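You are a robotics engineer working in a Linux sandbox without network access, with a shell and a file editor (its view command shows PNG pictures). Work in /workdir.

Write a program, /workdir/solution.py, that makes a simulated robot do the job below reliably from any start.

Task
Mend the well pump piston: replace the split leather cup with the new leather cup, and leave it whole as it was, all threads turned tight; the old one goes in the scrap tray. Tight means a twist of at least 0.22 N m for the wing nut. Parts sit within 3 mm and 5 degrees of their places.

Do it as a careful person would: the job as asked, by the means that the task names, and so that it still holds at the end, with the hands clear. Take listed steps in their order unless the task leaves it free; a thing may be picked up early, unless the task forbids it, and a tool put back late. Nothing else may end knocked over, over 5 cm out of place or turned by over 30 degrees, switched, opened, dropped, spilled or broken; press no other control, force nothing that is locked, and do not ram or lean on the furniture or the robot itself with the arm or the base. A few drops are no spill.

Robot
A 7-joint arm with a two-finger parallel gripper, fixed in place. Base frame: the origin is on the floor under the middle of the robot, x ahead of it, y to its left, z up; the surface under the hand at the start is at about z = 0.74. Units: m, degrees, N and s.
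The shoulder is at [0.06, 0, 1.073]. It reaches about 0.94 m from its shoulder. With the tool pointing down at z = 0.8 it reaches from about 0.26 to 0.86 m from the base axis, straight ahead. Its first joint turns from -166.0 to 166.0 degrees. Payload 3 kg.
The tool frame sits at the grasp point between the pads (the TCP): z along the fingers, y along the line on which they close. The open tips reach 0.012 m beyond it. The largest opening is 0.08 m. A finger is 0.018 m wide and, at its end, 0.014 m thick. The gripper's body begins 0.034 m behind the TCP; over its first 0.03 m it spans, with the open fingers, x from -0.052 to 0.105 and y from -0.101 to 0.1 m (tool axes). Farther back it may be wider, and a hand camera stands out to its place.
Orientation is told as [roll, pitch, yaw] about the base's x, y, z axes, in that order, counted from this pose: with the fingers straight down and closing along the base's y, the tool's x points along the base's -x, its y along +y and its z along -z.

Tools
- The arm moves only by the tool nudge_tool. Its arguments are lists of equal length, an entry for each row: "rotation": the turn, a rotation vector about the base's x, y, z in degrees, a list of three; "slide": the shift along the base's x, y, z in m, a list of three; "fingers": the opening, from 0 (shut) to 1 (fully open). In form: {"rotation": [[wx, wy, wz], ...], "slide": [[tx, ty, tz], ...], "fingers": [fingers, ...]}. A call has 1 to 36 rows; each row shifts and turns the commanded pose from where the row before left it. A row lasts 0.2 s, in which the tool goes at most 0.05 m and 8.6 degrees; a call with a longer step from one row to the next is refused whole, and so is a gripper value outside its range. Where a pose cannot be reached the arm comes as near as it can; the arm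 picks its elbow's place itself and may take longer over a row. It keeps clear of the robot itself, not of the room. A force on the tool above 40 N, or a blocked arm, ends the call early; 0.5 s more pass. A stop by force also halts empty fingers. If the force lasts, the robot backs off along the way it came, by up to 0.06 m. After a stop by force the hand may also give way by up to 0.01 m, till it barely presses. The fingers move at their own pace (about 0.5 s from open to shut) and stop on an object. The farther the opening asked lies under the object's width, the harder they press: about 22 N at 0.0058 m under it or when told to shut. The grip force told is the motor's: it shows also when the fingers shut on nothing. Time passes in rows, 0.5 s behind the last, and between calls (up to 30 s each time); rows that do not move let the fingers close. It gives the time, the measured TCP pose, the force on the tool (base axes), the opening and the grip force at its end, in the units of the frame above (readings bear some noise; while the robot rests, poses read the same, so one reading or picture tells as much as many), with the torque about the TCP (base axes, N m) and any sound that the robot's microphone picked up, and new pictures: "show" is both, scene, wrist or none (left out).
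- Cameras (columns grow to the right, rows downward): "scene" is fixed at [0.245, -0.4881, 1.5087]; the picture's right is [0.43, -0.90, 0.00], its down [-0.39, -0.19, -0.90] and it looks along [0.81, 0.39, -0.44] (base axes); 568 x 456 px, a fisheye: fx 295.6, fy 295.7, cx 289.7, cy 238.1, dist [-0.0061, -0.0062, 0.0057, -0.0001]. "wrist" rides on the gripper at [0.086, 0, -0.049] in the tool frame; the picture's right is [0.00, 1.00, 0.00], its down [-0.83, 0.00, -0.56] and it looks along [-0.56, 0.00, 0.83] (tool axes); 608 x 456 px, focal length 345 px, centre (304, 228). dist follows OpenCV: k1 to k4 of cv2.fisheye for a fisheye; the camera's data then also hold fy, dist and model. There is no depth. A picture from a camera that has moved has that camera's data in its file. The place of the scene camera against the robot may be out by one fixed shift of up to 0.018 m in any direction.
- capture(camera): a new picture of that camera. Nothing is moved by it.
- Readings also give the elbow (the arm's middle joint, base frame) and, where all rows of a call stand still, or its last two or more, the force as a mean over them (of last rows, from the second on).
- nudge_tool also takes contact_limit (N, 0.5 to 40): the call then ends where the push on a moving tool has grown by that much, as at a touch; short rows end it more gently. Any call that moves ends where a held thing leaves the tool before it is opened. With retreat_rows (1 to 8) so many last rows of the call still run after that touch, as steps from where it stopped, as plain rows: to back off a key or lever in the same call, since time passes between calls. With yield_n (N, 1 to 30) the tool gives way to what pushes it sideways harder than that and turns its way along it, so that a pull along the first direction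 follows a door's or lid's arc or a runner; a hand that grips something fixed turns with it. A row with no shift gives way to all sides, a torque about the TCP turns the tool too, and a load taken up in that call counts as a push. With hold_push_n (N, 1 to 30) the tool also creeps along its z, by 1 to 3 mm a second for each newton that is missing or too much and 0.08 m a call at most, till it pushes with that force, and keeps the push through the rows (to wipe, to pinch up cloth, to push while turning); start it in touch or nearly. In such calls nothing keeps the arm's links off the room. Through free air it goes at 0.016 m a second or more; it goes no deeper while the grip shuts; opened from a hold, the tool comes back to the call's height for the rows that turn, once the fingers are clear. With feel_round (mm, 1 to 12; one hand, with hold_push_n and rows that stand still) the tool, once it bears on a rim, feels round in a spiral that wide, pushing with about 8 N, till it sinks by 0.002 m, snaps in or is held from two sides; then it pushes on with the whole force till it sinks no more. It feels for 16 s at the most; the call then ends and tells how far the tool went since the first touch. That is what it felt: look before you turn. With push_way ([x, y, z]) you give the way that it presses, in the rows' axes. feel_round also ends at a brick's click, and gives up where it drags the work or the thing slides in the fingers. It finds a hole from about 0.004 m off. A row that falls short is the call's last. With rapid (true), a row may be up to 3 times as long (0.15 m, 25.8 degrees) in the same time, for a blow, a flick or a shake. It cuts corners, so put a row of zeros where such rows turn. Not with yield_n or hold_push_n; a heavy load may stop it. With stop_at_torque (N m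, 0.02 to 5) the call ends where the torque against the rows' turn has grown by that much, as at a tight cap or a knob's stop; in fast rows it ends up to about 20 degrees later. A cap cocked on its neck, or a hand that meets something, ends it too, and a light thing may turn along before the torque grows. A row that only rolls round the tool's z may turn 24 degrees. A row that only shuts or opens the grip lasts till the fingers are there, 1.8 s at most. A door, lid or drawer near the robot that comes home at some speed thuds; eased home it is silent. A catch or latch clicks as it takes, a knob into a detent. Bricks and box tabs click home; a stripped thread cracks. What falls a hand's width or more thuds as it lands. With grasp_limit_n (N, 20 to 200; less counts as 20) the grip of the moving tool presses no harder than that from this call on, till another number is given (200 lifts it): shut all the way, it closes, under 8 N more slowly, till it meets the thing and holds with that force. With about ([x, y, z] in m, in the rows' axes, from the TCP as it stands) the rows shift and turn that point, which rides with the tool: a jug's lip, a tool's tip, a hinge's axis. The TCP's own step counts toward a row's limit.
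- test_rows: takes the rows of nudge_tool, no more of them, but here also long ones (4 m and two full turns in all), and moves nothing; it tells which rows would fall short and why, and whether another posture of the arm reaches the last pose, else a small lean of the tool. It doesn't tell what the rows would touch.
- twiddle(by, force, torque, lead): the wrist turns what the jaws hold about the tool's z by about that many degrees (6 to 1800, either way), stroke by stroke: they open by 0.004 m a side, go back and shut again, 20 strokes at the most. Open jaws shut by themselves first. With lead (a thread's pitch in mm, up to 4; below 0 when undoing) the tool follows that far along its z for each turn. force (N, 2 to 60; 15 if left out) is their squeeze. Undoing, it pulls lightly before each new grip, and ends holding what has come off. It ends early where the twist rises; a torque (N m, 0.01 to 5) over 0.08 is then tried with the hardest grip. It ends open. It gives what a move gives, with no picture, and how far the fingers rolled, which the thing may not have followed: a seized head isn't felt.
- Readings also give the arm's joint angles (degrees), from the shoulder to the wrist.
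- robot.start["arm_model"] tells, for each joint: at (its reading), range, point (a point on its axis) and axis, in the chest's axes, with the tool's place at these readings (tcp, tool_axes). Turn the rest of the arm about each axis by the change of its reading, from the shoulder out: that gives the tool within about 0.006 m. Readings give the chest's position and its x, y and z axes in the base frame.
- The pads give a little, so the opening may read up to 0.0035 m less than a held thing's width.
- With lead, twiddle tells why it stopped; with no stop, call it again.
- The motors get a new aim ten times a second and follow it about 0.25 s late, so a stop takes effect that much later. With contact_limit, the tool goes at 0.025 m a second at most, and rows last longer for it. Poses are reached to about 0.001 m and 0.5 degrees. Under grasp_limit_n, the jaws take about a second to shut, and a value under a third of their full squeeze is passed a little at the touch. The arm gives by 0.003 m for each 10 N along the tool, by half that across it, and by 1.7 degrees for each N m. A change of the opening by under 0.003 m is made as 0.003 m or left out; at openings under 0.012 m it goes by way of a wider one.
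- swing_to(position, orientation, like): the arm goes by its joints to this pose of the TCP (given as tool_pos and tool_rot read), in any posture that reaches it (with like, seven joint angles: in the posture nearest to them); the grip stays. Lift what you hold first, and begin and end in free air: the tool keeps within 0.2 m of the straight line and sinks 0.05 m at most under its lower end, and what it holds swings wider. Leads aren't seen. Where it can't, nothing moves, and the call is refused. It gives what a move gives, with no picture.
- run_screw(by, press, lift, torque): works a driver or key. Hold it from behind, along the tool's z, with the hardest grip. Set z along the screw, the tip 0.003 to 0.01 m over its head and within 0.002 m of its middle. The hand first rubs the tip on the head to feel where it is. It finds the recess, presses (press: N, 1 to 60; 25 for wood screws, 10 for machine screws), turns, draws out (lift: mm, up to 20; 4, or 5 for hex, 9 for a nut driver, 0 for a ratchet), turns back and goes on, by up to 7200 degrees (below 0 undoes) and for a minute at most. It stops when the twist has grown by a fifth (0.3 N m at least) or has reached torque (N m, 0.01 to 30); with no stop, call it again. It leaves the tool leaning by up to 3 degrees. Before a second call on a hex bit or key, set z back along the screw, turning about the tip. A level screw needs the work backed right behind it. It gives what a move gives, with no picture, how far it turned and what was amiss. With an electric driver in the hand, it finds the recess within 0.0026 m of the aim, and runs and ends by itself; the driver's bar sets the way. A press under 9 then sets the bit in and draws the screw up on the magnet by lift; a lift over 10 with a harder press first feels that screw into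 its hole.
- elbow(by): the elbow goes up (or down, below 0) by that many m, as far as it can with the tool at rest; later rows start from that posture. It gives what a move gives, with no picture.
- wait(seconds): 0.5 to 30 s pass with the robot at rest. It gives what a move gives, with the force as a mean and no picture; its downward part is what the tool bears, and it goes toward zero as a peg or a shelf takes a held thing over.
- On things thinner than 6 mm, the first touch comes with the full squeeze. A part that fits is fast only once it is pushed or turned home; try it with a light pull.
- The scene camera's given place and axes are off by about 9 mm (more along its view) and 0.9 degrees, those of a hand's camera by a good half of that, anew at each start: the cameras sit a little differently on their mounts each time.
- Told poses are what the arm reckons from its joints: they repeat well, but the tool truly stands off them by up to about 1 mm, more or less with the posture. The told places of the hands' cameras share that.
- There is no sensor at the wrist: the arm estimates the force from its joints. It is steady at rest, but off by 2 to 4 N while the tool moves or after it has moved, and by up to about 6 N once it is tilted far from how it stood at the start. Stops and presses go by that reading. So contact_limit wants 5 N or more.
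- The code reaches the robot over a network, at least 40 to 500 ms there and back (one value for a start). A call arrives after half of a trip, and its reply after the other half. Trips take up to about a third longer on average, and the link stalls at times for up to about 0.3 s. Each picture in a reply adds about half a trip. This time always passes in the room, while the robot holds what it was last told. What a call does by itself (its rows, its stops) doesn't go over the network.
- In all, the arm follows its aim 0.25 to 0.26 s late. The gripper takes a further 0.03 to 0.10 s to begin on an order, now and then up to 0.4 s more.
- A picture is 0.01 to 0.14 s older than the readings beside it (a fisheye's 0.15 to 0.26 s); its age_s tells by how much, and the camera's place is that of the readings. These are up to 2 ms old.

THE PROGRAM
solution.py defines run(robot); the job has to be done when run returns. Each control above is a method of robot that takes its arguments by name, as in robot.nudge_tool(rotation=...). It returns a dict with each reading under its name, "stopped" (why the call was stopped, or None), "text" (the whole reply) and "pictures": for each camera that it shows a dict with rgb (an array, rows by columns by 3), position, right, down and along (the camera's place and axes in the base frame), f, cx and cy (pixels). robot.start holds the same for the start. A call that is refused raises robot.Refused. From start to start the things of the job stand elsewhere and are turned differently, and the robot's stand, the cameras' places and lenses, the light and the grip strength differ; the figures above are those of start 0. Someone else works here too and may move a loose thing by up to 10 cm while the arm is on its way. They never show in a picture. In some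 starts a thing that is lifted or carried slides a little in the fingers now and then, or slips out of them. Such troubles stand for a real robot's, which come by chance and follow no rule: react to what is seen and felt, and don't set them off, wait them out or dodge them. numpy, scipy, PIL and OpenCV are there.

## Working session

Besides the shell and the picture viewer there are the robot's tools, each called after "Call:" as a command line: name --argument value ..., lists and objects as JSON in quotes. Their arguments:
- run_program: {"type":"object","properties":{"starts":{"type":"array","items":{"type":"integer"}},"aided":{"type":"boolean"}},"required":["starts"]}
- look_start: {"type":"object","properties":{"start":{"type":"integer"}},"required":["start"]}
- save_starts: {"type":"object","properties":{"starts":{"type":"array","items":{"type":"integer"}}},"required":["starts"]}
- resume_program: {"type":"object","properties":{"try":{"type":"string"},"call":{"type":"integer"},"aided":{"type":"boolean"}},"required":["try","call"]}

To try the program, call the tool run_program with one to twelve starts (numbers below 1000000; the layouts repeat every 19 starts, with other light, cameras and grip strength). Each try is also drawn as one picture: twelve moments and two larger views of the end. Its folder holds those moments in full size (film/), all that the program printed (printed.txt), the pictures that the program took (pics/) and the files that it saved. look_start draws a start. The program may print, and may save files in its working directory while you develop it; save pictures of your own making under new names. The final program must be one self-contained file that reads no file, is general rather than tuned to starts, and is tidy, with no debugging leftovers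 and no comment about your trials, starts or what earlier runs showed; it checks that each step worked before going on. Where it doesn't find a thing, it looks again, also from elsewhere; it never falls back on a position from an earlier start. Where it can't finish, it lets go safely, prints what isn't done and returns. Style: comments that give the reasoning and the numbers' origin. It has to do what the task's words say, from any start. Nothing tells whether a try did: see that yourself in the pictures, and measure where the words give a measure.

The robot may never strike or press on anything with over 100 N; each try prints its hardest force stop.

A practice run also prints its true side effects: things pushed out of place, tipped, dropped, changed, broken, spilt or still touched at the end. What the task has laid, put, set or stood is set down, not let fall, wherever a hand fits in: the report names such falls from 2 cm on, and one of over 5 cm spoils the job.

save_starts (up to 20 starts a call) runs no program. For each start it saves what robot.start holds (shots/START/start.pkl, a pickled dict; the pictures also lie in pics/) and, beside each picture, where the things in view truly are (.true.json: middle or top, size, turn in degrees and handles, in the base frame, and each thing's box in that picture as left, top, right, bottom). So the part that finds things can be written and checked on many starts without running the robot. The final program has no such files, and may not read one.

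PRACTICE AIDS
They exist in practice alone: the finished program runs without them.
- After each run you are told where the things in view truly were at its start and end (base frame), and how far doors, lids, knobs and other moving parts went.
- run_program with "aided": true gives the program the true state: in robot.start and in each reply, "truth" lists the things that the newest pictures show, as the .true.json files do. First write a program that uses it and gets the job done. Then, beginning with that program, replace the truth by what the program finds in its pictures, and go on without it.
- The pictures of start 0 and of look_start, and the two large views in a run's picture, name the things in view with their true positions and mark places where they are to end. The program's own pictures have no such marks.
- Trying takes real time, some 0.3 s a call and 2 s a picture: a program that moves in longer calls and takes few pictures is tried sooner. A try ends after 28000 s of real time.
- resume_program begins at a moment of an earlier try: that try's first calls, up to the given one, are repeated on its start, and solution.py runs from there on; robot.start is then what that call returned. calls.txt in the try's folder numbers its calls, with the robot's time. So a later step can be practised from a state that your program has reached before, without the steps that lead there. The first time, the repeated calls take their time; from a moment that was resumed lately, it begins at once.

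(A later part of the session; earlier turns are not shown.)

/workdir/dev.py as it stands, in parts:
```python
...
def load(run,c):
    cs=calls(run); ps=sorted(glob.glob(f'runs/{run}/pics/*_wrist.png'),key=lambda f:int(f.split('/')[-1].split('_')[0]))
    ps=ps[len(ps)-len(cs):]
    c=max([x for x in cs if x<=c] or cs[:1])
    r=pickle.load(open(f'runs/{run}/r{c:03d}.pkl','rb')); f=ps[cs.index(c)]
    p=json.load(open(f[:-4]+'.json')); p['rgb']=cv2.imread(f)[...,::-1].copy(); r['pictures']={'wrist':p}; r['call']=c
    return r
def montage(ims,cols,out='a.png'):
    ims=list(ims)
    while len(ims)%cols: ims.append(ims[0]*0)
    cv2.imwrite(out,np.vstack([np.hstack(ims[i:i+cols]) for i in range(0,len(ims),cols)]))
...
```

Call:
run_program --starts '[54,55,56,57,58,59,60,61,62,63,64,65]'

```text
start 54: the program ran to its end; ended at 893 s after 343 calls; force stops 0; side effects: none; picture: runs/028_start54/film.png
truly, at the start (base frame, m): leather cup middle [0.653, 0.028, 0.749], turned 22.0 degrees; brass spacer middle [0.795, -0.02, 0.832], turned -90.0 degrees; leather cup middle [0.795, -0.02, 0.859], turned -90.0 degrees; piston follower middle [0.795, -0.02, 0.867], turned -90.0 degrees; wing nut middle [0.795, -0.02, 0.893], turned -90.0 degrees; split leather cup middle [0.795, -0.02, 0.819], turned -90.0 degrees; scrap tray top [0.723, -0.169, 0.744], turned -51.0 degrees
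truly, at the end (base frame, m): leather cup middle [0.795, -0.02, 0.819], turned 17.0 degrees; brass spacer middle [0.795, -0.02, 0.832], turned -89.0 degrees; leather cup middle [0.795, -0.02, 0.859], turned -90.0 degrees; piston follower middle [0.795, -0.019, 0.867], turned -90.0 degrees; wing nut middle [0.795, -0.02, 0.893], turned -27.0 degrees; split leather cup middle [0.724, -0.168, 0.753], turned -141.0 degrees; scrap tray top [0.723, -0.169, 0.744], turned -51.0 degrees; scrap tray middle [0.723, -0.169, 0.752], turned -51.0 degrees; leaflet middle [1.065, -0.098, 0.873], turned -100.0 degrees
Done: the new cup is in, the wing nut is tight and the split cup is in the tray.

start 55: the program ran to its end; ended at 1090 s after 414 calls; force stops 0; side effects: none; picture: runs/028_start55/film.png
truly, at the start (base frame, m): leather cup middle [0.284, 0.58, 0.749], turned 178.0 degrees; brass spacer middle [0.435, 0.477, 0.832], turned -45.0 degrees; leather cup middle [0.435, 0.477, 0.859], turned -45.0 degrees; piston follower middle [0.435, 0.477, 0.867], turned -45.0 degrees; wing nut middle [0.435, 0.477, 0.893], turned -45.0 degrees; split leather cup middle [0.435, 0.477, 0.819], turned -45.0 degrees; scrap tray top [0.68, 0.363, 0.744], turned -35.0 degrees
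truly, at the end (base frame, m): leather cup middle [0.435, 0.477, 0.819], turned 162.0 degrees; brass spacer middle [0.435, 0.477, 0.832], turned -44.0 degrees; leather cup middle [0.435, 0.478, 0.859], turned -46.0 degrees; piston follower middle [0.435, 0.478, 0.867], turned -44.0 degrees; wing nut middle [0.435, 0.477, 0.893], turned 17.0 degrees; leaflet middle [0.576, 0.737, 0.873], turned -49.0 degrees
fit the wing nut: it slipped out of the fingers; trying again
fit the wing nut: it has to be stood up first; trying again
fit the wing nut: it has to be stood up first; trying again
Done: the new cup is in, the wing nut is tight and the split cup is in the tray.

start 56: the program ran to its end; ended at 928 s after 371 calls; force stops 0; side effects: none; picture: runs/028_start56/film.png
truly, at the start (base frame, m): leather cup middle [0.504, 0.308, 0.749], turned -97.0 degrees; brass spacer middle [0.506, 0.406, 0.832], turned -45.0 degrees; leather cup middle [0.506, 0.406, 0.859], turned -45.0 degrees; piston follower middle [0.506, 0.406, 0.867], turned -45.0 degrees; wing nut middle [0.506, 0.406, 0.893], turned -45.0 degrees; split leather cup middle [0.506, 0.406, 0.819], turned -45.0 degrees; scrap tray top [0.657, 0.231, 0.744], turned -65.0 degrees
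truly, at the end (base frame, m): leather cup middle [0.506, 0.407, 0.819], turned -149.0 degrees; brass spacer middle [0.506, 0.406, 0.832], turned -37.0 degrees; leather cup middle [0.505, 0.406, 0.859], turned -55.0 degrees; piston follower middle [0.506, 0.406, 0.867], turned -44.0 degrees; wing nut middle [0.506, 0.406, 0.893], turned 7.0 degrees; split leather cup middle [0.659, 0.231, 0.753], turned -35.0 degrees; scrap tray top [0.657, 0.231, 0.744], turned -65.0 degrees; leaflet middle [0.638, 0.635, 0.873], turned -59.0 degrees; scrap tray middle [0.657, 0.231, 0.752], turned -65.0 degrees
take off the spacer: it slipped out of the fingers; trying again
fit the wing nut: it slipped out of the fingers; trying again
Done: the new cup is in, the wing nut is tight and the split cup is in the tray.

start 57: the program ran to its end; ended at 793 s after 312 calls; force stops 0; side effects: none; picture: runs/028_start57/film.png
truly, at the start (base frame, m): leather cup middle [0.34, 0.348, 0.749], turned -173.0 degrees; brass spacer middle [0.541, 0.371, 0.832], turned -45.0 degrees; leather cup middle [0.541, 0.371, 0.859], turned -45.0 degrees; piston follower middle [0.541, 0.371, 0.867], turned -45.0 degrees; wing nut middle [0.541, 0.371, 0.893], turned -45.0 degrees; split leather cup middle [0.541, 0.371, 0.819], turned -45.0 degrees; scrap tray top [0.805, 0.196, 0.744], turned -56.0 degrees
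truly, at the end (base frame, m): leather cup middle [0.54, 0.371, 0.819], turned -175.0 degrees; brass spacer middle [0.541, 0.372, 0.832], turned -41.0 degrees; leather cup middle [0.541, 0.371, 0.859], turned -45.0 degrees; piston follower middle [0.541, 0.371, 0.867], turned -41.0 degrees; wing nut middle [0.541, 0.371, 0.893], turned 3.0 degrees; split leather cup middle [0.806, 0.197, 0.753], turned -16.0 degrees; scrap tray top [0.805, 0.196, 0.744], turned -56.0 degrees; leaflet middle [0.708, 0.536, 0.873], turned -47.0 degrees; scrap tray middle [0.805, 0.196, 0.752], turned -56.0 degrees
Done: the new cup is in, the wing nut is tight and the split cup is in the tray.

start 58: the program ran to its end; ended at 908 s after 387 calls; force stops 0; side effects: none; picture: runs/028_start58/film.png
truly, at the start (base frame, m): leather cup middle [0.842, 0.093, 0.749], turned -116.0 degrees; brass spacer middle [0.745, 0.03, 0.832], turned -90.0 degrees; leather cup middle [0.745, 0.03, 0.859], turned -90.0 degrees; piston follower middle [0.745, 0.03, 0.867], turned -90.0 degrees; wing nut middle [0.745, 0.03, 0.893], turned -90.0 degrees; split leather cup middle [0.745, 0.03, 0.819], turned -90.0 degrees; scrap tray top [0.784, -0.27, 0.744], turned -115.0 degrees
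truly, at the end (base frame, m): leather cup middle [0.745, 0.03, 0.819], turned -125.0 degrees; brass spacer middle [0.745, 0.03, 0.832], turned -76.0 degrees; leather cup middle [0.746, 0.03, 0.859], turned -100.0 degrees; piston follower middle [0.746, 0.03, 0.867], turned -93.0 degrees; wing nut middle [0.745, 0.03, 0.893], turned -28.0 degrees; split leather cup middle [0.785, -0.271, 0.753], turned -91.0 degrees; scrap tray top [0.784, -0.27, 0.744], turned -115.0 degrees; leaflet middle [1.033, 0.017, 0.873], turned -86.0 degrees; scrap tray middle [0.784, -0.27, 0.752], turned -115.0 degrees
take off the follower: it slipped out of the fingers; trying again
fit the spacer: it slipped out of the fingers; trying again
Done: the new cup is in, the wing nut is tight and the split cup is in the tray.

start 59: the program ran to its end; ended at 782 s after 333 calls; force stops 0; side effects: none; picture: runs/028_start59/film.png
truly, at the start (base frame, m): leather cup middle [0.619, 0.302, 0.749], turned 143.0 degrees; brass spacer middle [0.541, 0.371, 0.832], turned -45.0 degrees; leather cup middle [0.541, 0.371, 0.859], turned -45.0 degrees; piston follower middle [0.541, 0.371, 0.867], turned -45.0 degrees; wing nut middle [0.541, 0.371, 0.893], turned -45.0 degrees; split leather cup middle [0.541, 0.371, 0.819], turned -45.0 degrees; scrap tray top [0.716, 0.167, 0.744], turned -29.0 degrees
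truly, at the end (base frame, m): leather cup middle [0.542, 0.371, 0.819], turned -49.0 degrees; brass spacer middle [0.541, 0.371, 0.832], turned -45.0 degrees; leather cup middle [0.541, 0.371, 0.859], turned -45.0 degrees; piston follower middle [0.541, 0.372, 0.867], turned -45.0 degrees; wing nut middle [0.541, 0.371, 0.893], turned 5.0 degrees; split leather cup middle [0.717, 0.164, 0.753], turned -107.0 degrees; scrap tray top [0.716, 0.167, 0.744], turned -29.0 degrees; leaflet middle [0.695, 0.624, 0.873], turned -53.0 degrees; scrap tray middle [0.716, 0.167, 0.752], turned -29.0 degrees
Done: the new cup is in, the wing nut is tight and the split cup is in the tray.

start 60: the program ran to its end; ended at 848 s after 352 calls; force stops 0; side effects: none; picture: runs/028_start60/film.png
truly, at the start (base frame, m): leather cup middle [0.476, 0.528, 0.749], turned -122.0 degrees; brass spacer middle [0.47, 0.442, 0.832], turned -45.0 degrees; leather cup middle [0.47, 0.442, 0.859], turned -45.0 degrees; piston follower middle [0.47, 0.442, 0.867], turned -45.0 degrees; wing nut middle [0.47, 0.442, 0.893], turned -45.0 degrees; split leather cup middle [0.47, 0.442, 0.819], turned -45.0 degrees; scrap tray top [0.592, 0.201, 0.744], turned -54.0 degrees; scrap tray middle [0.592, 0.201, 0.752], turned -54.0 degrees
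truly, at the end (base frame, m): leather cup middle [0.47, 0.442, 0.819], turned -7.0 degrees; brass spacer middle [0.47, 0.442, 0.832], turned -45.0 degrees; leather cup middle [0.47, 0.442, 0.859], turned -55.0 degrees; piston follower middle [0.47, 0.442, 0.867], turned -46.0 degrees; wing nut middle [0.47, 0.442, 0.893], turned 16.0 degrees; leaflet middle [0.64, 0.643, 0.873], turned -40.0 degrees
fit the new cup: it has to be brought out first; trying again
Done: the new cup is in, the wing nut is tight and the split cup is in the tray.

start 61: the program ran to its end; ended at 832 s after 326 calls; force stops 0; side effects: none; picture: runs/028_start61/film.png
truly, at the start (base frame, m): leather cup middle [0.758, 0.097, 0.749], turned 136.0 degrees; brass spacer middle [0.745, -0.02, 0.832], turned -90.0 degrees; leather cup middle [0.745, -0.02, 0.859], turned -90.0 degrees; piston follower middle [0.745, -0.02, 0.867], turned -90.0 degrees; wing nut middle [0.745, -0.02, 0.893], turned -90.0 degrees; split leather cup middle [0.745, -0.02, 0.819], turned -90.0 degrees; scrap tray top [0.814, -0.335, 0.744], turned -106.0 degrees
truly, at the end (base frame, m): leather cup middle [0.746, -0.02, 0.819], turned 127.0 degrees; brass spacer middle [0.745, -0.019, 0.832], turned -90.0 degrees; leather cup middle [0.745, -0.02, 0.859], turned -89.0 degrees; piston follower middle [0.745, -0.02, 0.867], turned -89.0 degrees; wing nut middle [0.745, -0.02, 0.893], turned -31.0 degrees; split leather cup middle [0.815, -0.335, 0.753], turned -81.0 degrees; scrap tray top [0.814, -0.335, 0.744], turned -106.0 degrees; leaflet middle [0.992, 0.095, 0.873], turned -100.0 degrees
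Done: the new cup is in, the wing nut is tight and the split cup is in the tray.

start 62: the program ran to its end; ended at 843 s after 338 calls; force stops 0; side effects: none; picture: runs/028_start62/film.png
truly, at the start (base frame, m): leather cup middle [0.303, 0.583, 0.749], turned -23.0 degrees; brass spacer middle [0.506, 0.477, 0.832], turned -45.0 degrees; leather cup middle [0.506, 0.477, 0.859], turned -45.0 degrees; piston follower middle [0.506, 0.477, 0.867], turned -45.0 degrees; wing nut middle [0.506, 0.477, 0.893], turned -45.0 degrees; split leather cup middle [0.506, 0.477, 0.819], turned -45.0 degrees; scrap tray top [0.677, 0.304, 0.744], turned -47.0 degrees
truly, at the end (base frame, m): leather cup middle [0.506, 0.478, 0.819], turned -42.0 degrees; brass spacer middle [0.506, 0.478, 0.832], turned -44.0 degrees; leather cup middle [0.506, 0.477, 0.859], turned -44.0 degrees; piston follower middle [0.506, 0.477, 0.867], turned -45.0 degrees; wing nut middle [0.506, 0.477, 0.893], turned 15.0 degrees; split leather cup middle [0.677, 0.302, 0.753], turned -24.0 degrees; scrap tray top [0.677, 0.304, 0.744], turned -47.0 degrees; leaflet middle [0.62, 0.642, 0.873], turned -37.0 degrees; scrap tray middle [0.677, 0.304, 0.752], turned -47.0 degrees
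Done: the new cup is in, the wing nut is tight and the split cup is in the tray.

start 63: the program ran to its end; ended at 894 s after 312 calls; force stops 0; side effects: none; picture: runs/028_start63/film.png
truly, at the start (base frame, m): leather cup middle [0.507, 0.52, 0.749], turned -117.0 degrees; brass spacer middle [0.647, 0.406, 0.832], turned -45.0 degrees; leather cup middle [0.647, 0.406, 0.859], turned -45.0 degrees; piston follower middle [0.647, 0.406, 0.867], turned -45.0 degrees; wing nut middle [0.647, 0.406, 0.893], turned -45.0 degrees; split leather cup middle [0.647, 0.406, 0.819], turned -45.0 degrees; scrap tray top [0.762, 0.21, 0.744], turned -23.0 degrees
truly, at the end (base frame, m): leather cup middle [0.648, 0.407, 0.819], turned -131.0 degrees; brass spacer middle [0.647, 0.407, 0.832], turned -43.0 degrees; leather cup middle [0.647, 0.407, 0.859], turned -51.0 degrees; piston follower middle [0.647, 0.406, 0.867], turned -44.0 degrees; wing nut middle [0.647, 0.406, 0.893], turned 2.0 degrees; split leather cup middle [0.763, 0.21, 0.753], turned -92.0 degrees; scrap tray top [0.762, 0.21, 0.744], turned -23.0 degrees; leaflet middle [0.914, 0.517, 0.873], turned -53.0 degrees; scrap tray middle [0.762, 0.21, 0.752], turned -23.0 degrees
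Done: the new cup is in, the wing nut is tight and the split cup is in the tray.

start 64: the program ran to its end; ended at 808 s after 346 calls; force stops 0; side effects: none; picture: runs/028_start64/film.png
truly, at the start (base frame, m): leather cup middle [0.483, 0.59, 0.749], turned 100.0 degrees; brass spacer middle [0.576, 0.548, 0.832], turned -45.0 degrees; leather cup middle [0.576, 0.548, 0.859], turned -45.0 degrees; piston follower middle [0.576, 0.548, 0.867], turned -45.0 degrees; wing nut middle [0.576, 0.548, 0.893], turned -45.0 degrees; split leather cup middle [0.576, 0.548, 0.819], turned -45.0 degrees; scrap tray top [0.766, 0.382, 0.744], turned -43.0 degrees
truly, at the end (base frame, m): leather cup middle [0.576, 0.548, 0.819], turned 92.0 degrees; brass spacer middle [0.576, 0.549, 0.832], turned -45.0 degrees; leather cup middle [0.576, 0.548, 0.859], turned -44.0 degrees; piston follower middle [0.576, 0.549, 0.867], turned -45.0 degrees; wing nut middle [0.576, 0.548, 0.893], turned 20.0 degrees; split leather cup middle [0.769, 0.383, 0.753], turned -22.0 degrees; scrap tray top [0.766, 0.382, 0.744], turned -43.0 degrees; leaflet middle [0.81, 0.69, 0.873], turned -32.0 degrees; scrap tray middle [0.766, 0.382, 0.752], turned -43.0 degrees
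Done: the new cup is in, the wing nut is tight and the split cup is in the tray.

start 65: the program ran to its end; ended at 818 s after 315 calls; force stops 0; side effects: none; picture: runs/028_start65/film.png
truly, at the start (base frame, m): leather cup middle [-0.003, 0.682, 0.749], turned 165.0 degrees; brass spacer middle [0.12, 0.595, 0.832], turned 0.0 degrees; leather cup middle [0.12, 0.595, 0.859], turned 0.0 degrees; piston follower middle [0.12, 0.595, 0.867], turned 0.0 degrees; wing nut middle [0.12, 0.595, 0.893], turned 0.0 degrees; split leather cup middle [0.12, 0.595, 0.819], turned 0.0 degrees; scrap tray top [0.352, 0.599, 0.744], turned 4.0 degrees
truly, at the end (base frame, m): leather cup middle [0.12, 0.595, 0.819], turned 153.0 degrees; brass spacer middle [0.12, 0.595, 0.832], turned 2.0 degrees; leather cup middle [0.119, 0.595, 0.859], turned -11.0 degrees; piston follower middle [0.12, 0.595, 0.867], turned 1.0 degrees; wing nut middle [0.12, 0.595, 0.893], turned 46.0 degrees; split leather cup middle [0.357, 0.596, 0.753], turned -69.0 degrees; scrap tray top [0.352, 0.599, 0.744], turned 4.0 degrees; scrap tray middle [0.352, 0.599, 0.752], turned 4.0 degrees; leaflet middle [0.194, 0.906, 0.873], turned 7.0 degrees
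Done: the new cup is in, the wing nut is tight and the split cup is in the tray.
```

View /workdir/runs/028_start55/film.png

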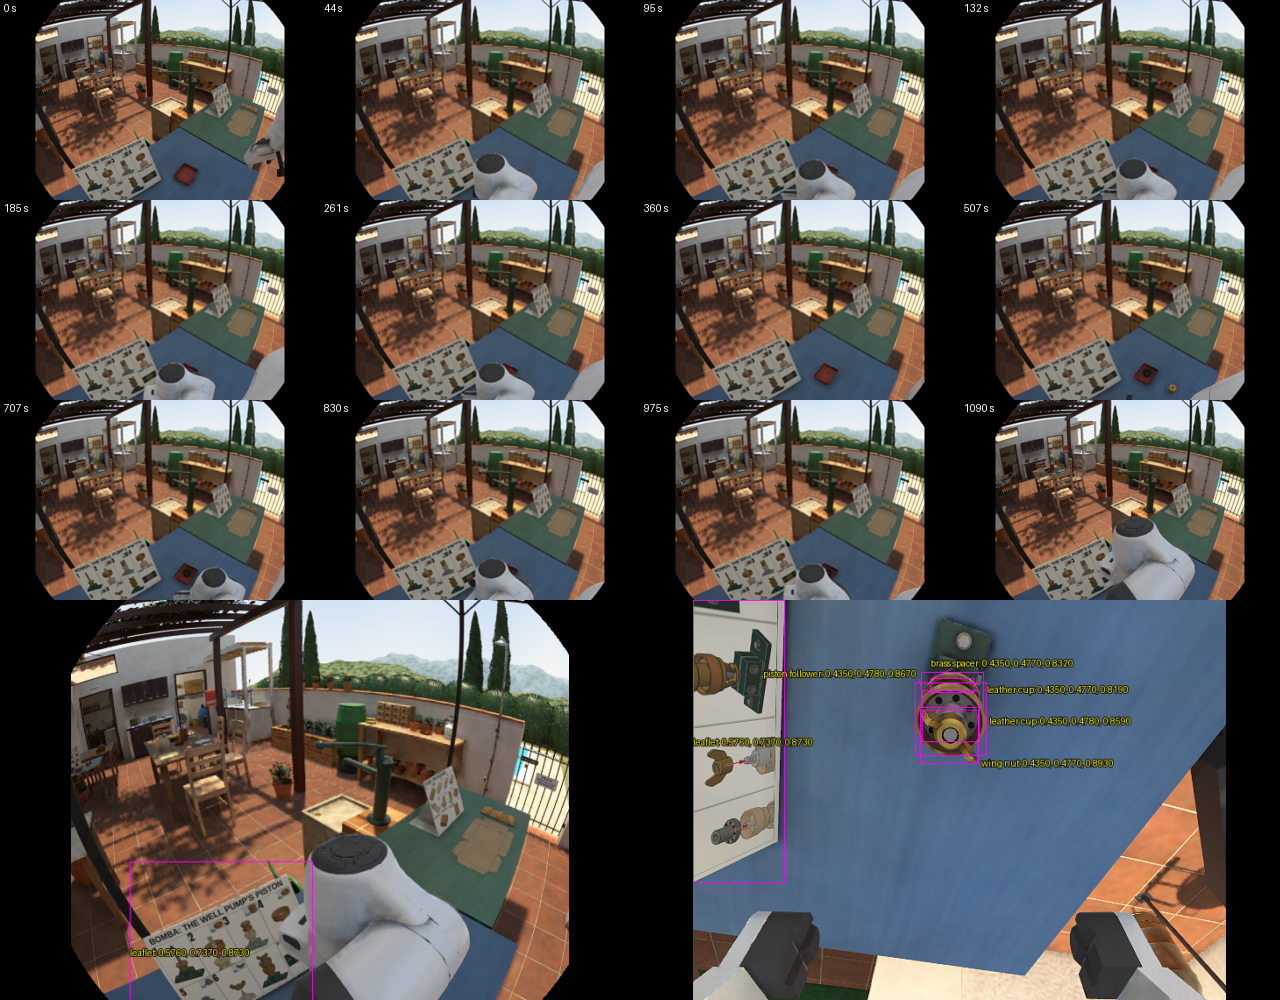

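```bash
cd /workdir; cat > tray.py <<'EOF'
import sys,glob,cv2,numpy as np
from dev import montage
ims=[]
for run in sys.argv[1:]:
    ps=sorted(glob.glob(f'runs/{run}/pics/*_wrist.png'),key=lambda f:int(f.split('/')[-1].split('_')[0]))
    def red(f):
        a=cv2.imread(f).astype(int); return ((a[...,2]>1.5*a[...,1])&(a[...,2]>1.3*a[...,0])&(abs(a[...,0]-a[...,1])<22))[60:330,150:450].mean()
    late=[f for f in ps[len(ps)//3:] if red(f)>0.1]
    for f in (late[-1],ps[-1]):
        im=cv2.resize(cv2.imread(f),None,fx=.45,fy=.45,interpolation=cv2.INTER_AREA); cv2.putText(im,run[-8:]+' '+f.split('/')[-1][:3],(4,14),0,.45,(0,255,255),1); ims.append(im)
montage(ims,4)
EOF
python tray.py 028_start55 028_start60
```

```text
(no output)
```

View /workdir/a.png

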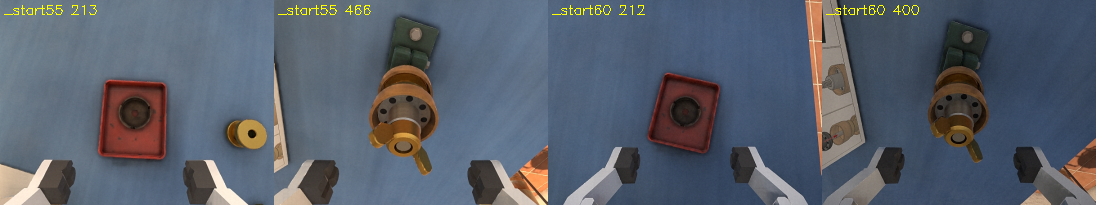

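Call:
run_program --starts '[66,67,68,69,70,71,72,190013,380014,570001,760009,950016]'

```text
start 66: the program ran to its end; ended at 855 s after 350 calls; force stops 0; side effects: none; picture: runs/029_start66/film.png
truly, at the start (base frame, m): leather cup middle [0.546, 0.556, 0.749], turned -162.0 degrees; brass spacer middle [0.647, 0.477, 0.832], turned -45.0 degrees; leather cup middle [0.647, 0.477, 0.859], turned -45.0 degrees; piston follower middle [0.647, 0.477, 0.867], turned -45.0 degrees; wing nut middle [0.647, 0.477, 0.893], turned -45.0 degrees; split leather cup middle [0.647, 0.477, 0.819], turned -45.0 degrees; scrap tray top [0.832, 0.264, 0.744], turned -48.0 degrees
truly, at the end (base frame, m): leather cup middle [0.647, 0.478, 0.819], turned -171.0 degrees; brass spacer middle [0.647, 0.478, 0.832], turned -42.0 degrees; leather cup middle [0.647, 0.477, 0.859], turned -45.0 degrees; piston follower middle [0.647, 0.477, 0.867], turned -44.0 degrees; wing nut middle [0.647, 0.477, 0.893], turned 5.0 degrees; leaflet middle [0.861, 0.587, 0.873], turned -44.0 degrees
take off the spacer: it slipped out of the fingers; trying again
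Done: the new cup is in, the wing nut is tight and the split cup is in the tray.

start 67: the program ran to its end; ended at 790 s after 336 calls; force stops 0; side effects: none; picture: runs/029_start67/film.png
truly, at the start (base frame, m): leather cup middle [0.472, 0.418, 0.749], turned 142.0 degrees; brass spacer middle [0.576, 0.406, 0.832], turned -45.0 degrees; leather cup middle [0.576, 0.406, 0.859], turned -45.0 degrees; piston follower middle [0.576, 0.406, 0.867], turned -45.0 degrees; wing nut middle [0.576, 0.406, 0.893], turned -45.0 degrees; split leather cup middle [0.576, 0.406, 0.819], turned -45.0 degrees; scrap tray top [0.794, 0.233, 0.744], turned -38.0 degrees
truly, at the end (base frame, m): leather cup middle [0.576, 0.407, 0.819], turned 131.0 degrees; brass spacer middle [0.577, 0.406, 0.832], turned -40.0 degrees; leather cup middle [0.577, 0.407, 0.859], turned -46.0 degrees; piston follower middle [0.576, 0.407, 0.867], turned -45.0 degrees; wing nut middle [0.576, 0.406, 0.893], turned 5.0 degrees; split leather cup middle [0.803, 0.229, 0.753], turned -5.0 degrees; scrap tray top [0.794, 0.233, 0.744], turned -38.0 degrees; leaflet middle [0.808, 0.561, 0.873], turned -49.0 degrees; scrap tray middle [0.794, 0.233, 0.752], turned -38.0 degrees
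Done: the new cup is in, the wing nut is tight and the split cup is in the tray.

start 68: the program ran to its end; ended at 933 s after 341 calls; force stops 0; side effects: none; picture: runs/029_start68/film.png
truly, at the start (base frame, m): leather cup middle [0.481, 0.233, 0.749], turned 153.0 degrees; brass spacer middle [0.576, 0.406, 0.832], turned -45.0 degrees; leather cup middle [0.576, 0.406, 0.859], turned -45.0 degrees; piston follower middle [0.576, 0.406, 0.867], turned -45.0 degrees; wing nut middle [0.576, 0.406, 0.893], turned -45.0 degrees; split leather cup middle [0.576, 0.406, 0.819], turned -45.0 degrees; scrap tray top [0.641, 0.173, 0.744], turned -41.0 degrees
truly, at the end (base frame, m): leather cup middle [0.576, 0.407, 0.819], turned 158.0 degrees; brass spacer middle [0.577, 0.407, 0.832], turned -41.0 degrees; leather cup middle [0.577, 0.407, 0.859], turned -46.0 degrees; piston follower middle [0.576, 0.406, 0.867], turned -41.0 degrees; wing nut middle [0.576, 0.406, 0.893], turned 4.0 degrees; split leather cup middle [0.646, 0.17, 0.753], turned -116.0 degrees; scrap tray top [0.641, 0.173, 0.744], turned -41.0 degrees; leaflet middle [0.677, 0.584, 0.873], turned -61.0 degrees; scrap tray middle [0.641, 0.173, 0.752], turned -41.0 degrees
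Done: the new cup is in, the wing nut is tight and the split cup is in the tray.

start 69: the program ran to its end; ended at 810 s after 322 calls; force stops 0; side effects: none; picture: runs/029_start69/film.png
truly, at the start (base frame, m): leather cup middle [0.544, 0.512, 0.749], turned 124.0 degrees; brass spacer middle [0.541, 0.371, 0.832], turned -45.0 degrees; leather cup middle [0.541, 0.371, 0.859], turned -45.0 degrees; piston follower middle [0.541, 0.371, 0.867], turned -45.0 degrees; wing nut middle [0.541, 0.371, 0.893], turned -45.0 degrees; split leather cup middle [0.541, 0.371, 0.819], turned -45.0 degrees; scrap tray top [0.687, 0.249, 0.744], turned -68.0 degrees
truly, at the end (base frame, m): leather cup middle [0.541, 0.371, 0.819], turned 95.0 degrees; brass spacer middle [0.541, 0.371, 0.832], turned -41.0 degrees; leather cup middle [0.541, 0.371, 0.859], turned -44.0 degrees; piston follower middle [0.541, 0.371, 0.867], turned -44.0 degrees; wing nut middle [0.541, 0.371, 0.893], turned 4.0 degrees; leaflet middle [0.738, 0.558, 0.873], turned -42.0 degrees
Done: the new cup is in, the wing nut is tight and the split cup is in the tray.

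start 70: the program ran to its end; ended at 996 s after 353 calls; force stops 0; side effects: none; picture: runs/029_start70/film.png
truly, at the start (base frame, m): leather cup middle [0.494, -0.43, 0.749], turned -89.0 degrees; brass spacer middle [0.442, -0.399, 0.832], turned -135.0 degrees; leather cup middle [0.442, -0.399, 0.859], turned -135.0 degrees; piston follower middle [0.442, -0.399, 0.867], turned -135.0 degrees; wing nut middle [0.442, -0.399, 0.893], turned -135.0 degrees; split leather cup middle [0.442, -0.399, 0.819], turned -135.0 degrees; scrap tray top [0.276, -0.462, 0.744], turned -99.0 degrees
truly, at the end (base frame, m): leather cup middle [0.443, -0.4, 0.819], turned 51.0 degrees; brass spacer middle [0.442, -0.4, 0.832], turned -86.0 degrees; leather cup middle [0.442, -0.4, 0.859], turned -135.0 degrees; piston follower middle [0.442, -0.399, 0.867], turned -135.0 degrees; wing nut middle [0.442, -0.399, 0.893], turned -65.0 degrees; split leather cup middle [0.275, -0.464, 0.753], turned 168.0 degrees; scrap tray top [0.276, -0.462, 0.744], turned -99.0 degrees; leaflet middle [0.647, -0.569, 0.873], turned -144.0 degrees; scrap tray middle [0.276, -0.462, 0.752], turned -99.0 degrees
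fit the new cup: it has to be brought out first; trying again
Done: the new cup is in, the wing nut is tight and the split cup is in the tray.

start 71: the program ran to its end; ended at 888 s after 354 calls; force stops 0; side effects: none; picture: runs/029_start71/film.png
truly, at the start (base frame, m): leather cup middle [0.712, 0.043, 0.749], turned -130.0 degrees; brass spacer middle [0.645, 0.03, 0.832], turned -90.0 degrees; leather cup middle [0.645, 0.03, 0.859], turned -90.0 degrees; piston follower middle [0.645, 0.03, 0.867], turned -90.0 degrees; wing nut middle [0.645, 0.03, 0.893], turned -90.0 degrees; split leather cup middle [0.645, 0.03, 0.819], turned -90.0 degrees; scrap tray top [0.597, -0.159, 0.744], turned -110.0 degrees
truly, at the end (base frame, m): leather cup middle [0.645, 0.03, 0.819], turned 160.0 degrees; brass spacer middle [0.645, 0.03, 0.832], turned -90.0 degrees; leather cup middle [0.644, 0.03, 0.859], turned -90.0 degrees; piston follower middle [0.645, 0.03, 0.867], turned -91.0 degrees; wing nut middle [0.645, 0.03, 0.893], turned -31.0 degrees; split leather cup middle [0.597, -0.159, 0.753], turned -87.0 degrees; scrap tray top [0.597, -0.159, 0.744], turned -110.0 degrees; scrap tray middle [0.597, -0.159, 0.752], turned -110.0 degrees; leaflet middle [0.937, 0.042, 0.873], turned -78.0 degrees
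fit the new cup: it has to be brought out first; trying again
Done: the new cup is in, the wing nut is tight and the split cup is in the tray.

start 72: the program ran to its end; ended at 833 s after 348 calls; force stops 0; side effects: none; picture: runs/029_start72/film.png
truly, at the start (base frame, m): leather cup middle [0.45, 0.55, 0.749], turned -101.0 degrees; brass spacer middle [0.576, 0.477, 0.832], turned -45.0 degrees; leather cup middle [0.576, 0.477, 0.859], turned -45.0 degrees; piston follower middle [0.576, 0.477, 0.867], turned -45.0 degrees; wing nut middle [0.576, 0.477, 0.893], turned -45.0 degrees; split leather cup middle [0.576, 0.477, 0.819], turned -45.0 degrees; scrap tray top [0.721, 0.214, 0.744], turned -78.0 degrees
truly, at the end (base frame, m): leather cup middle [0.577, 0.478, 0.819], turned -113.0 degrees; brass spacer middle [0.576, 0.478, 0.832], turned -45.0 degrees; leather cup middle [0.576, 0.477, 0.859], turned -37.0 degrees; piston follower middle [0.577, 0.477, 0.867], turned -45.0 degrees; wing nut middle [0.576, 0.477, 0.893], turned 9.0 degrees; split leather cup middle [0.725, 0.213, 0.753], turned -48.0 degrees; scrap tray top [0.721, 0.214, 0.744], turned -78.0 degrees; leaflet middle [0.797, 0.617, 0.873], turned -60.0 degrees; scrap tray middle [0.721, 0.214, 0.752], turned -78.0 degrees
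fit the upper cup: it slipped out of the fingers; trying again
Done: the new cup is in, the wing nut is tight and the split cup is in the tray.

start 190013: the program ran to its end; ended at 992 s after 378 calls; force stops 0; side effects: none; picture: runs/029_start190013/film.png
truly, at the start (base frame, m): leather cup middle [0.494, -0.43, 0.749], turned -89.0 degrees; brass spacer middle [0.442, -0.399, 0.832], turned -135.0 degrees; leather cup middle [0.442, -0.399, 0.859], turned -135.0 degrees; piston follower middle [0.442, -0.399, 0.867], turned -135.0 degrees; wing nut middle [0.442, -0.399, 0.893], turned -135.0 degrees; split leather cup middle [0.442, -0.399, 0.819], turned -135.0 degrees; scrap tray top [0.276, -0.462, 0.744], turned -99.0 degrees
truly, at the end (base frame, m): leather cup middle [0.442, -0.399, 0.819], turned 51.0 degrees; brass spacer middle [0.442, -0.399, 0.832], turned -87.0 degrees; leather cup middle [0.442, -0.399, 0.859], turned -134.0 degrees; piston follower middle [0.442, -0.4, 0.867], turned -138.0 degrees; wing nut middle [0.442, -0.399, 0.893], turned -73.0 degrees; split leather cup middle [0.274, -0.464, 0.753], turned 179.0 degrees; scrap tray top [0.276, -0.462, 0.744], turned -99.0 degrees; leaflet middle [0.647, -0.569, 0.873], turned -144.0 degrees; scrap tray middle [0.276, -0.462, 0.752], turned -99.0 degrees
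take off the follower: it slipped out of the fingers; trying again
fit the new cup: it has to be brought out first; trying again
Done: the new cup is in, the wing nut is tight and the split cup is in the tray.

start 380014: the program ran to its end; ended at 897 s after 364 calls; force stops 0; side effects: none; picture: runs/029_start380014/film.png
truly, at the start (base frame, m): leather cup middle [0.712, 0.043, 0.749], turned -130.0 degrees; brass spacer middle [0.645, 0.03, 0.832], turned -90.0 degrees; leather cup middle [0.645, 0.03, 0.859], turned -90.0 degrees; piston follower middle [0.645, 0.03, 0.867], turned -90.0 degrees; wing nut middle [0.645, 0.03, 0.893], turned -90.0 degrees; split leather cup middle [0.645, 0.03, 0.819], turned -90.0 degrees; scrap tray top [0.597, -0.159, 0.744], turned -110.0 degrees; scrap tray middle [0.597, -0.159, 0.752], turned -110.0 degrees
truly, at the end (base frame, m): leather cup middle [0.646, 0.03, 0.819], turned -131.0 degrees; brass spacer middle [0.645, 0.03, 0.832], turned -91.0 degrees; leather cup middle [0.645, 0.03, 0.859], turned -90.0 degrees; piston follower middle [0.645, 0.03, 0.867], turned -90.0 degrees; wing nut middle [0.645, 0.03, 0.893], turned -22.0 degrees; split leather cup middle [0.599, -0.162, 0.753], turned -85.0 degrees; scrap tray top [0.597, -0.159, 0.744], turned -110.0 degrees; scrap tray middle [0.597, -0.159, 0.752], turned -110.0 degrees; leaflet middle [0.937, 0.042, 0.873], turned -78.0 degrees
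fit the new cup: it has to be brought out first; trying again
Done: the new cup is in, the wing nut is tight and the split cup is in the tray.

start 570001: the program ran to its end; ended at 816 s after 334 calls; force stops 0; side effects: none; picture: runs/029_start570001/film.png
truly, at the start (base frame, m): leather cup middle [0.842, 0.093, 0.749], turned -116.0 degrees; brass spacer middle [0.745, 0.03, 0.832], turned -90.0 degrees; leather cup middle [0.745, 0.03, 0.859], turned -90.0 degrees; piston follower middle [0.745, 0.03, 0.867], turned -90.0 degrees; wing nut middle [0.745, 0.03, 0.893], turned -90.0 degrees; split leather cup middle [0.745, 0.03, 0.819], turned -90.0 degrees; scrap tray top [0.784, -0.27, 0.744], turned -115.0 degrees
truly, at the end (base frame, m): leather cup middle [0.745, 0.03, 0.819], turned -139.0 degrees; brass spacer middle [0.746, 0.03, 0.832], turned -94.0 degrees; leather cup middle [0.745, 0.031, 0.859], turned -90.0 degrees; piston follower middle [0.745, 0.031, 0.867], turned -90.0 degrees; wing nut middle [0.745, 0.03, 0.893], turned -24.0 degrees; split leather cup middle [0.782, -0.272, 0.753], turned -88.0 degrees; scrap tray top [0.784, -0.27, 0.744], turned -115.0 degrees; leaflet middle [1.033, 0.017, 0.873], turned -86.0 degrees; scrap tray middle [0.784, -0.27, 0.752], turned -115.0 degrees
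fit the new cup: it has to be brought out first; trying again
Done: the new cup is in, the wing nut is tight and the split cup is in the tray.

start 760009: the program ran to its end; ended at 952 s after 368 calls; force stops 0; side effects: none; picture: runs/029_start760009/film.png
truly, at the start (base frame, m): leather cup middle [0.545, 0.556, 0.749], turned -162.0 degrees; brass spacer middle [0.647, 0.477, 0.832], turned -45.0 degrees; leather cup middle [0.647, 0.477, 0.859], turned -45.0 degrees; piston follower middle [0.647, 0.477, 0.867], turned -45.0 degrees; wing nut middle [0.647, 0.477, 0.893], turned -45.0 degrees; split leather cup middle [0.647, 0.477, 0.819], turned -45.0 degrees; scrap tray top [0.832, 0.264, 0.744], turned -48.0 degrees
truly, at the end (base frame, m): leather cup middle [0.647, 0.478, 0.819], turned -174.0 degrees; brass spacer middle [0.647, 0.478, 0.832], turned -57.0 degrees; leather cup middle [0.647, 0.477, 0.859], turned -46.0 degrees; piston follower middle [0.647, 0.477, 0.867], turned -43.0 degrees; wing nut middle [0.647, 0.477, 0.893], turned 9.0 degrees; split leather cup middle [0.833, 0.265, 0.753], turned -14.0 degrees; scrap tray top [0.832, 0.264, 0.744], turned -48.0 degrees; leaflet middle [0.861, 0.587, 0.873], turned -44.0 degrees; scrap tray middle [0.832, 0.264, 0.752], turned -48.0 degrees
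fit the spacer: it slipped out of the fingers; trying again
fit the spacer: it slipped out of the fingers; trying again
fit the wing nut: the fingers missed it; trying again
Done: the new cup is in, the wing nut is tight and the split cup is in the tray.

start 950016: the program ran to its end; ended at 876 s after 328 calls; force stops 0; side effects: none; picture: runs/029_start950016/film.png
truly, at the start (base frame, m): leather cup middle [0.653, 0.028, 0.749], turned 22.0 degrees; brass spacer middle [0.795, -0.02, 0.832], turned -90.0 degrees; leather cup middle [0.795, -0.02, 0.859], turned -90.0 degrees; piston follower middle [0.795, -0.02, 0.867], turned -90.0 degrees; wing nut middle [0.795, -0.02, 0.893], turned -90.0 degrees; split leather cup middle [0.795, -0.02, 0.819], turned -90.0 degrees; scrap tray top [0.723, -0.169, 0.744], turned -51.0 degrees
truly, at the end (base frame, m): leather cup middle [0.795, -0.02, 0.819], turned 20.0 degrees; brass spacer middle [0.796, -0.02, 0.832], turned -90.0 degrees; leather cup middle [0.795, -0.02, 0.859], turned -89.0 degrees; piston follower middle [0.794, -0.02, 0.867], turned -89.0 degrees; wing nut middle [0.795, -0.02, 0.893], turned -30.0 degrees; split leather cup middle [0.725, -0.169, 0.753], turned -140.0 degrees; scrap tray top [0.723, -0.169, 0.744], turned -51.0 degrees; scrap tray middle [0.723, -0.169, 0.752], turned -51.0 degrees; leaflet middle [1.065, -0.098, 0.873], turned -100.0 degrees
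Done: the new cup is in, the wing nut is tight and the split cup is in the tray.
```

```bash
cd /workdir; cp solution.py solution_v28.py; python tray.py 029_start66 029_start69; cp a.png b.png; python - <<'EOF'
import glob,json,cv2,numpy as np
from dev import montage
ps=sorted(glob.glob('runs/029_start760009/pics/*_wrist.png'),key=lambda f:int(f.split('/')[-1].split('_')[0]))
z=[json.load(open(f[:-4]+'.json'))['position'][2] for f in ps]
k=max(i for i,v in enumerate(z) if v<0.83)
ims=[]
for f in ps[k-5:k+3]:
    im=cv2.resize(cv2.imread(f),None,fx=.45,fy=.45,interpolation=cv2.INTER_AREA); cv2.putText(im,f.split('/')[-1][:3],(4,14),0,.45,(0,255,255),1); ims.append(im)
montage(ims,4); cv2.imwrite('a.png',np.vstack([cv2.imread('b.png'),cv2.imread('a.png')]))
EOF
```

```text
(no output)
```

View /workdir/a.png

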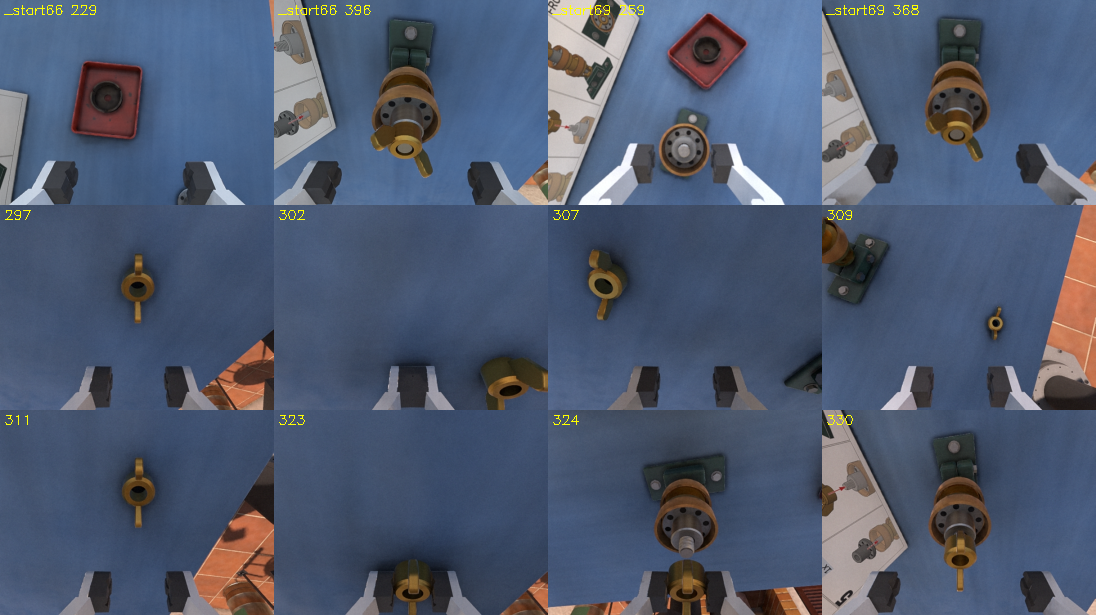

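```bash
cd /workdir; grep -n "#" solution.py | cut -c1-150 | sed 's/^\([0-9]*\): */\1 /' | grep -v "^[0-9]* # ----" | sed -n 22,120p; grep -n -i -E "truth|open\(|pickle|debug|trial|earlier" solution.py; sed -n '/    def do(self)/,/# ---- moving/p' solution.py
```

```text
69 WALL = 0.0035  # a cup's wall between flat pads
79 WING = 0.0044  # thickness; the wings lie along the nut's x
86 # The whole piston from above: the upper cup's rim, the nut's bore and the rod's end.
88 NUT_LOOK = 0.025  # from this far over its grip, both wings of the nut are in the picture
89 # What stays on the stand: the piston's cage with the seat on top, and the rod.
163 # The camera's place is reckoned from the tool's, so that both share the same errors.
168 # Colour ratios are counted from the table's, the bluest thing in sight. That removes
169 # the camera's cast. White then has warmth 0.6, leather 1.3 and brass 1.6.
184 self.masks["ground"] = self.masks["table"] | self.masks["red"]  # what a part may lie on
271 step = max(0.0004, np.linalg.norm(view.pos - foot - rings[0].height * UP) / view.f)  # about a pixel
272 pad = int(0.031 / step) + 1  # room for the largest ring
281 # Only an edge's direction counts, so light and contrast do not matter; 0.03 mutes grain.
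330 + [x / 0.005])  # a weak pull keeps it in place where edges are lacking
350 # The mount errs most along the view, which changes the rings' size: try that first.
353 # Unknown: mount (6), foot (3), and a little play in each ring's height and radius.
381 def place(x):  # shift and lift in mm, angles in steps of 5 degrees
390 return -support * (1 - abs(x[2]) / 100)  # it may lie on the stand, but the table is likelier
399 # Turned end for end (by 36 steps), a part looks much the same, so that is tried too.
455 boxes = [((-0.022, 0.022), (-0.102, 0.102), (-0.055, -0.034), 0.007),  # palm
457 ((-0.052, -0.028), (-0.018, 0.018), (-0.082, -0.04), 0.006),  # box on its back
458 ((0.07, 0.108), (-0.018, 0.018), (-0.085, -0.042), 0.008),    # camera
459 ((0.03, 0.07), (-0.01, 0.01), (-0.09, -0.07), 0.01)]          # its stalk
474 self.width = None  # of the held part
650 self.seat = seat      # its foot's height over the table when it is on the rod
651 self.state = "rod"    # or "table", "fallen", "hand", "tray", "lost"
652 self.foot = None      # where it was last seen
653 self.axes = lying(0)  # and how it lay there
667 self.mount = np.zeros(6)  # the wrist camera's error: a shift and a turn
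675 self.held = None                        # the part in the fingers,
676 self.held_foot = self.held_axes = None  # its pose in the tool frame,
677 self.held_share = 0.0                   # and how much of its edges showed when it was gripped
678 self.blocked = []                       # poses at which a grip failed
688 for _ in range(14):  # standing a fallen part up may alone take four goes
701 # A split cup that has slipped into the tray may stay there if it cannot be had again.
747 if abs(yaw - yaw0) > 75:  # leaning, the wrist cannot point every way
754 # A loose part may have been moved anywhere, so the table counts as that high.
759 for i in range(len(s)):  # a string pulled taut over the heights needed
834 # Stay over the leaflet's height until the hand is above the piston. From 4 cm over the
835 # wings, four sides and two leaning views fix all six errors of the mount.
840 if error > 0.6:  # edges are found to about a quarter of a pixel
867 if score > 0.4:  # nothing else has two rings of that size
868 # Two more views show the table in front of the piston and to both sides.
950 for other in self.parts:  # it may have knocked against them
963 if shape is SPACER and axes[2, 2] < 0:  # it is the same at both ends
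965 if contrast > 0.45:  # a part fills most of its outline, a shadow only a third
978 if part.shape is FOLLOWER:  # grey in a brown cup: its colour shows better than its edges
980 rings = [ring for ring in part.shape.rings if ring.radius > 0.008]  # the rod hides the bore
982 return score > 0.45  # chance matches less than one ring of the two
1044 # Width, play of the fingers, and the pads' place: along the wings, along the jaws, and up.
1049 # The wings clear the fingers while they are less than 44 degrees askew.
1070 # The camera sits beside the fingers: bring it over the part, so that height errors do not count.
1073 if score < LIKELY:  # it has been moved, or it cannot be seen from here
1089 foot = foot + across * ((self.arm.pos - pos - shift) @ across)  # the fingers centre it
1113 part.state = "lost"  # should the grip fail
1155 # From 0.17 off the piston, and with 0.09 of room, the hand fits every way round.
1157 if self.tray:  # good parts are not carried over the scrap
1168 height = self.held_foot @ up - min(depth, spare)  # of its foot, when it or the hand is down
1220 # Taken from a tight place, it may be held awry or have been leaning on something.
1225 # Other parts find their way onto the rod even when askew; the nut would cross its thread.
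1242 if self.held_height() < part.seat + 0.012:  # a part that has slid sits lower in the fingers
1249 # It is gripped by its hub with the wings across the fingers and turned half a turn at a time.
1250 # When the hub slips under load, the wings come to bear on the fingers and carry the twist.
1258 there = share > LIKELY and view.has("warm", face(NUT, foot)).mean() > 0.5  # the follower has like edges
1308 for _ in range(20):  # the thread above the nut is six turns long
1331 for _ in range(24):  # six turns take twelve strokes
1336 if self.nut_gap() > 0.0015:  # not home yet, so do not force it
1342 # A stop lets the twist go. Build it up again in small steps, reading it at rest.
    def do(self):
        """Work through the steps. Whatever goes wrong in one, it begins again by taking its part."""
        self.survey()
        while self.steps:
            part, put, verb = self.steps[0]
            for _ in range(14):  # standing a fallen part up may alone take four goes
                try:
                    if self.held:
                        self.park()
                    self.take(part)
                    put()
                    break
                except Retry as why:
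                    print(f"{verb} {part.name}: {why}; trying again")
                    if isinstance(why, Dropped):
                        self.held, part.state, part.foot = None, "lost", self.on_table(self.arm.pos)
                        self.arm.fingers(part.shape.width + 0.01)
                except GiveUp:
                    # A split cup that has slipped into the tray may stay there if it cannot be had again.
                    if part is not self.old or self.held or not self.is_scrapped():
                        raise
                    break
            else:
                raise GiveUp(f"the {part.name} failed too often")
            self.steps.pop(0)

    def leave(self):
        """Set down what is still held and take the hand away."""
        try:
            if self.held:
                self.park()
        except (Retry, GiveUp):
            self.arm.width = None
            self.arm.touch(TABLE - self.arm.pos[2])
        self.arm.fingers(self.arm.gap + 0.012)
        self.arm.rise(max(1.06 - self.arm.pos[2], 0))

    # ---- moving about
```

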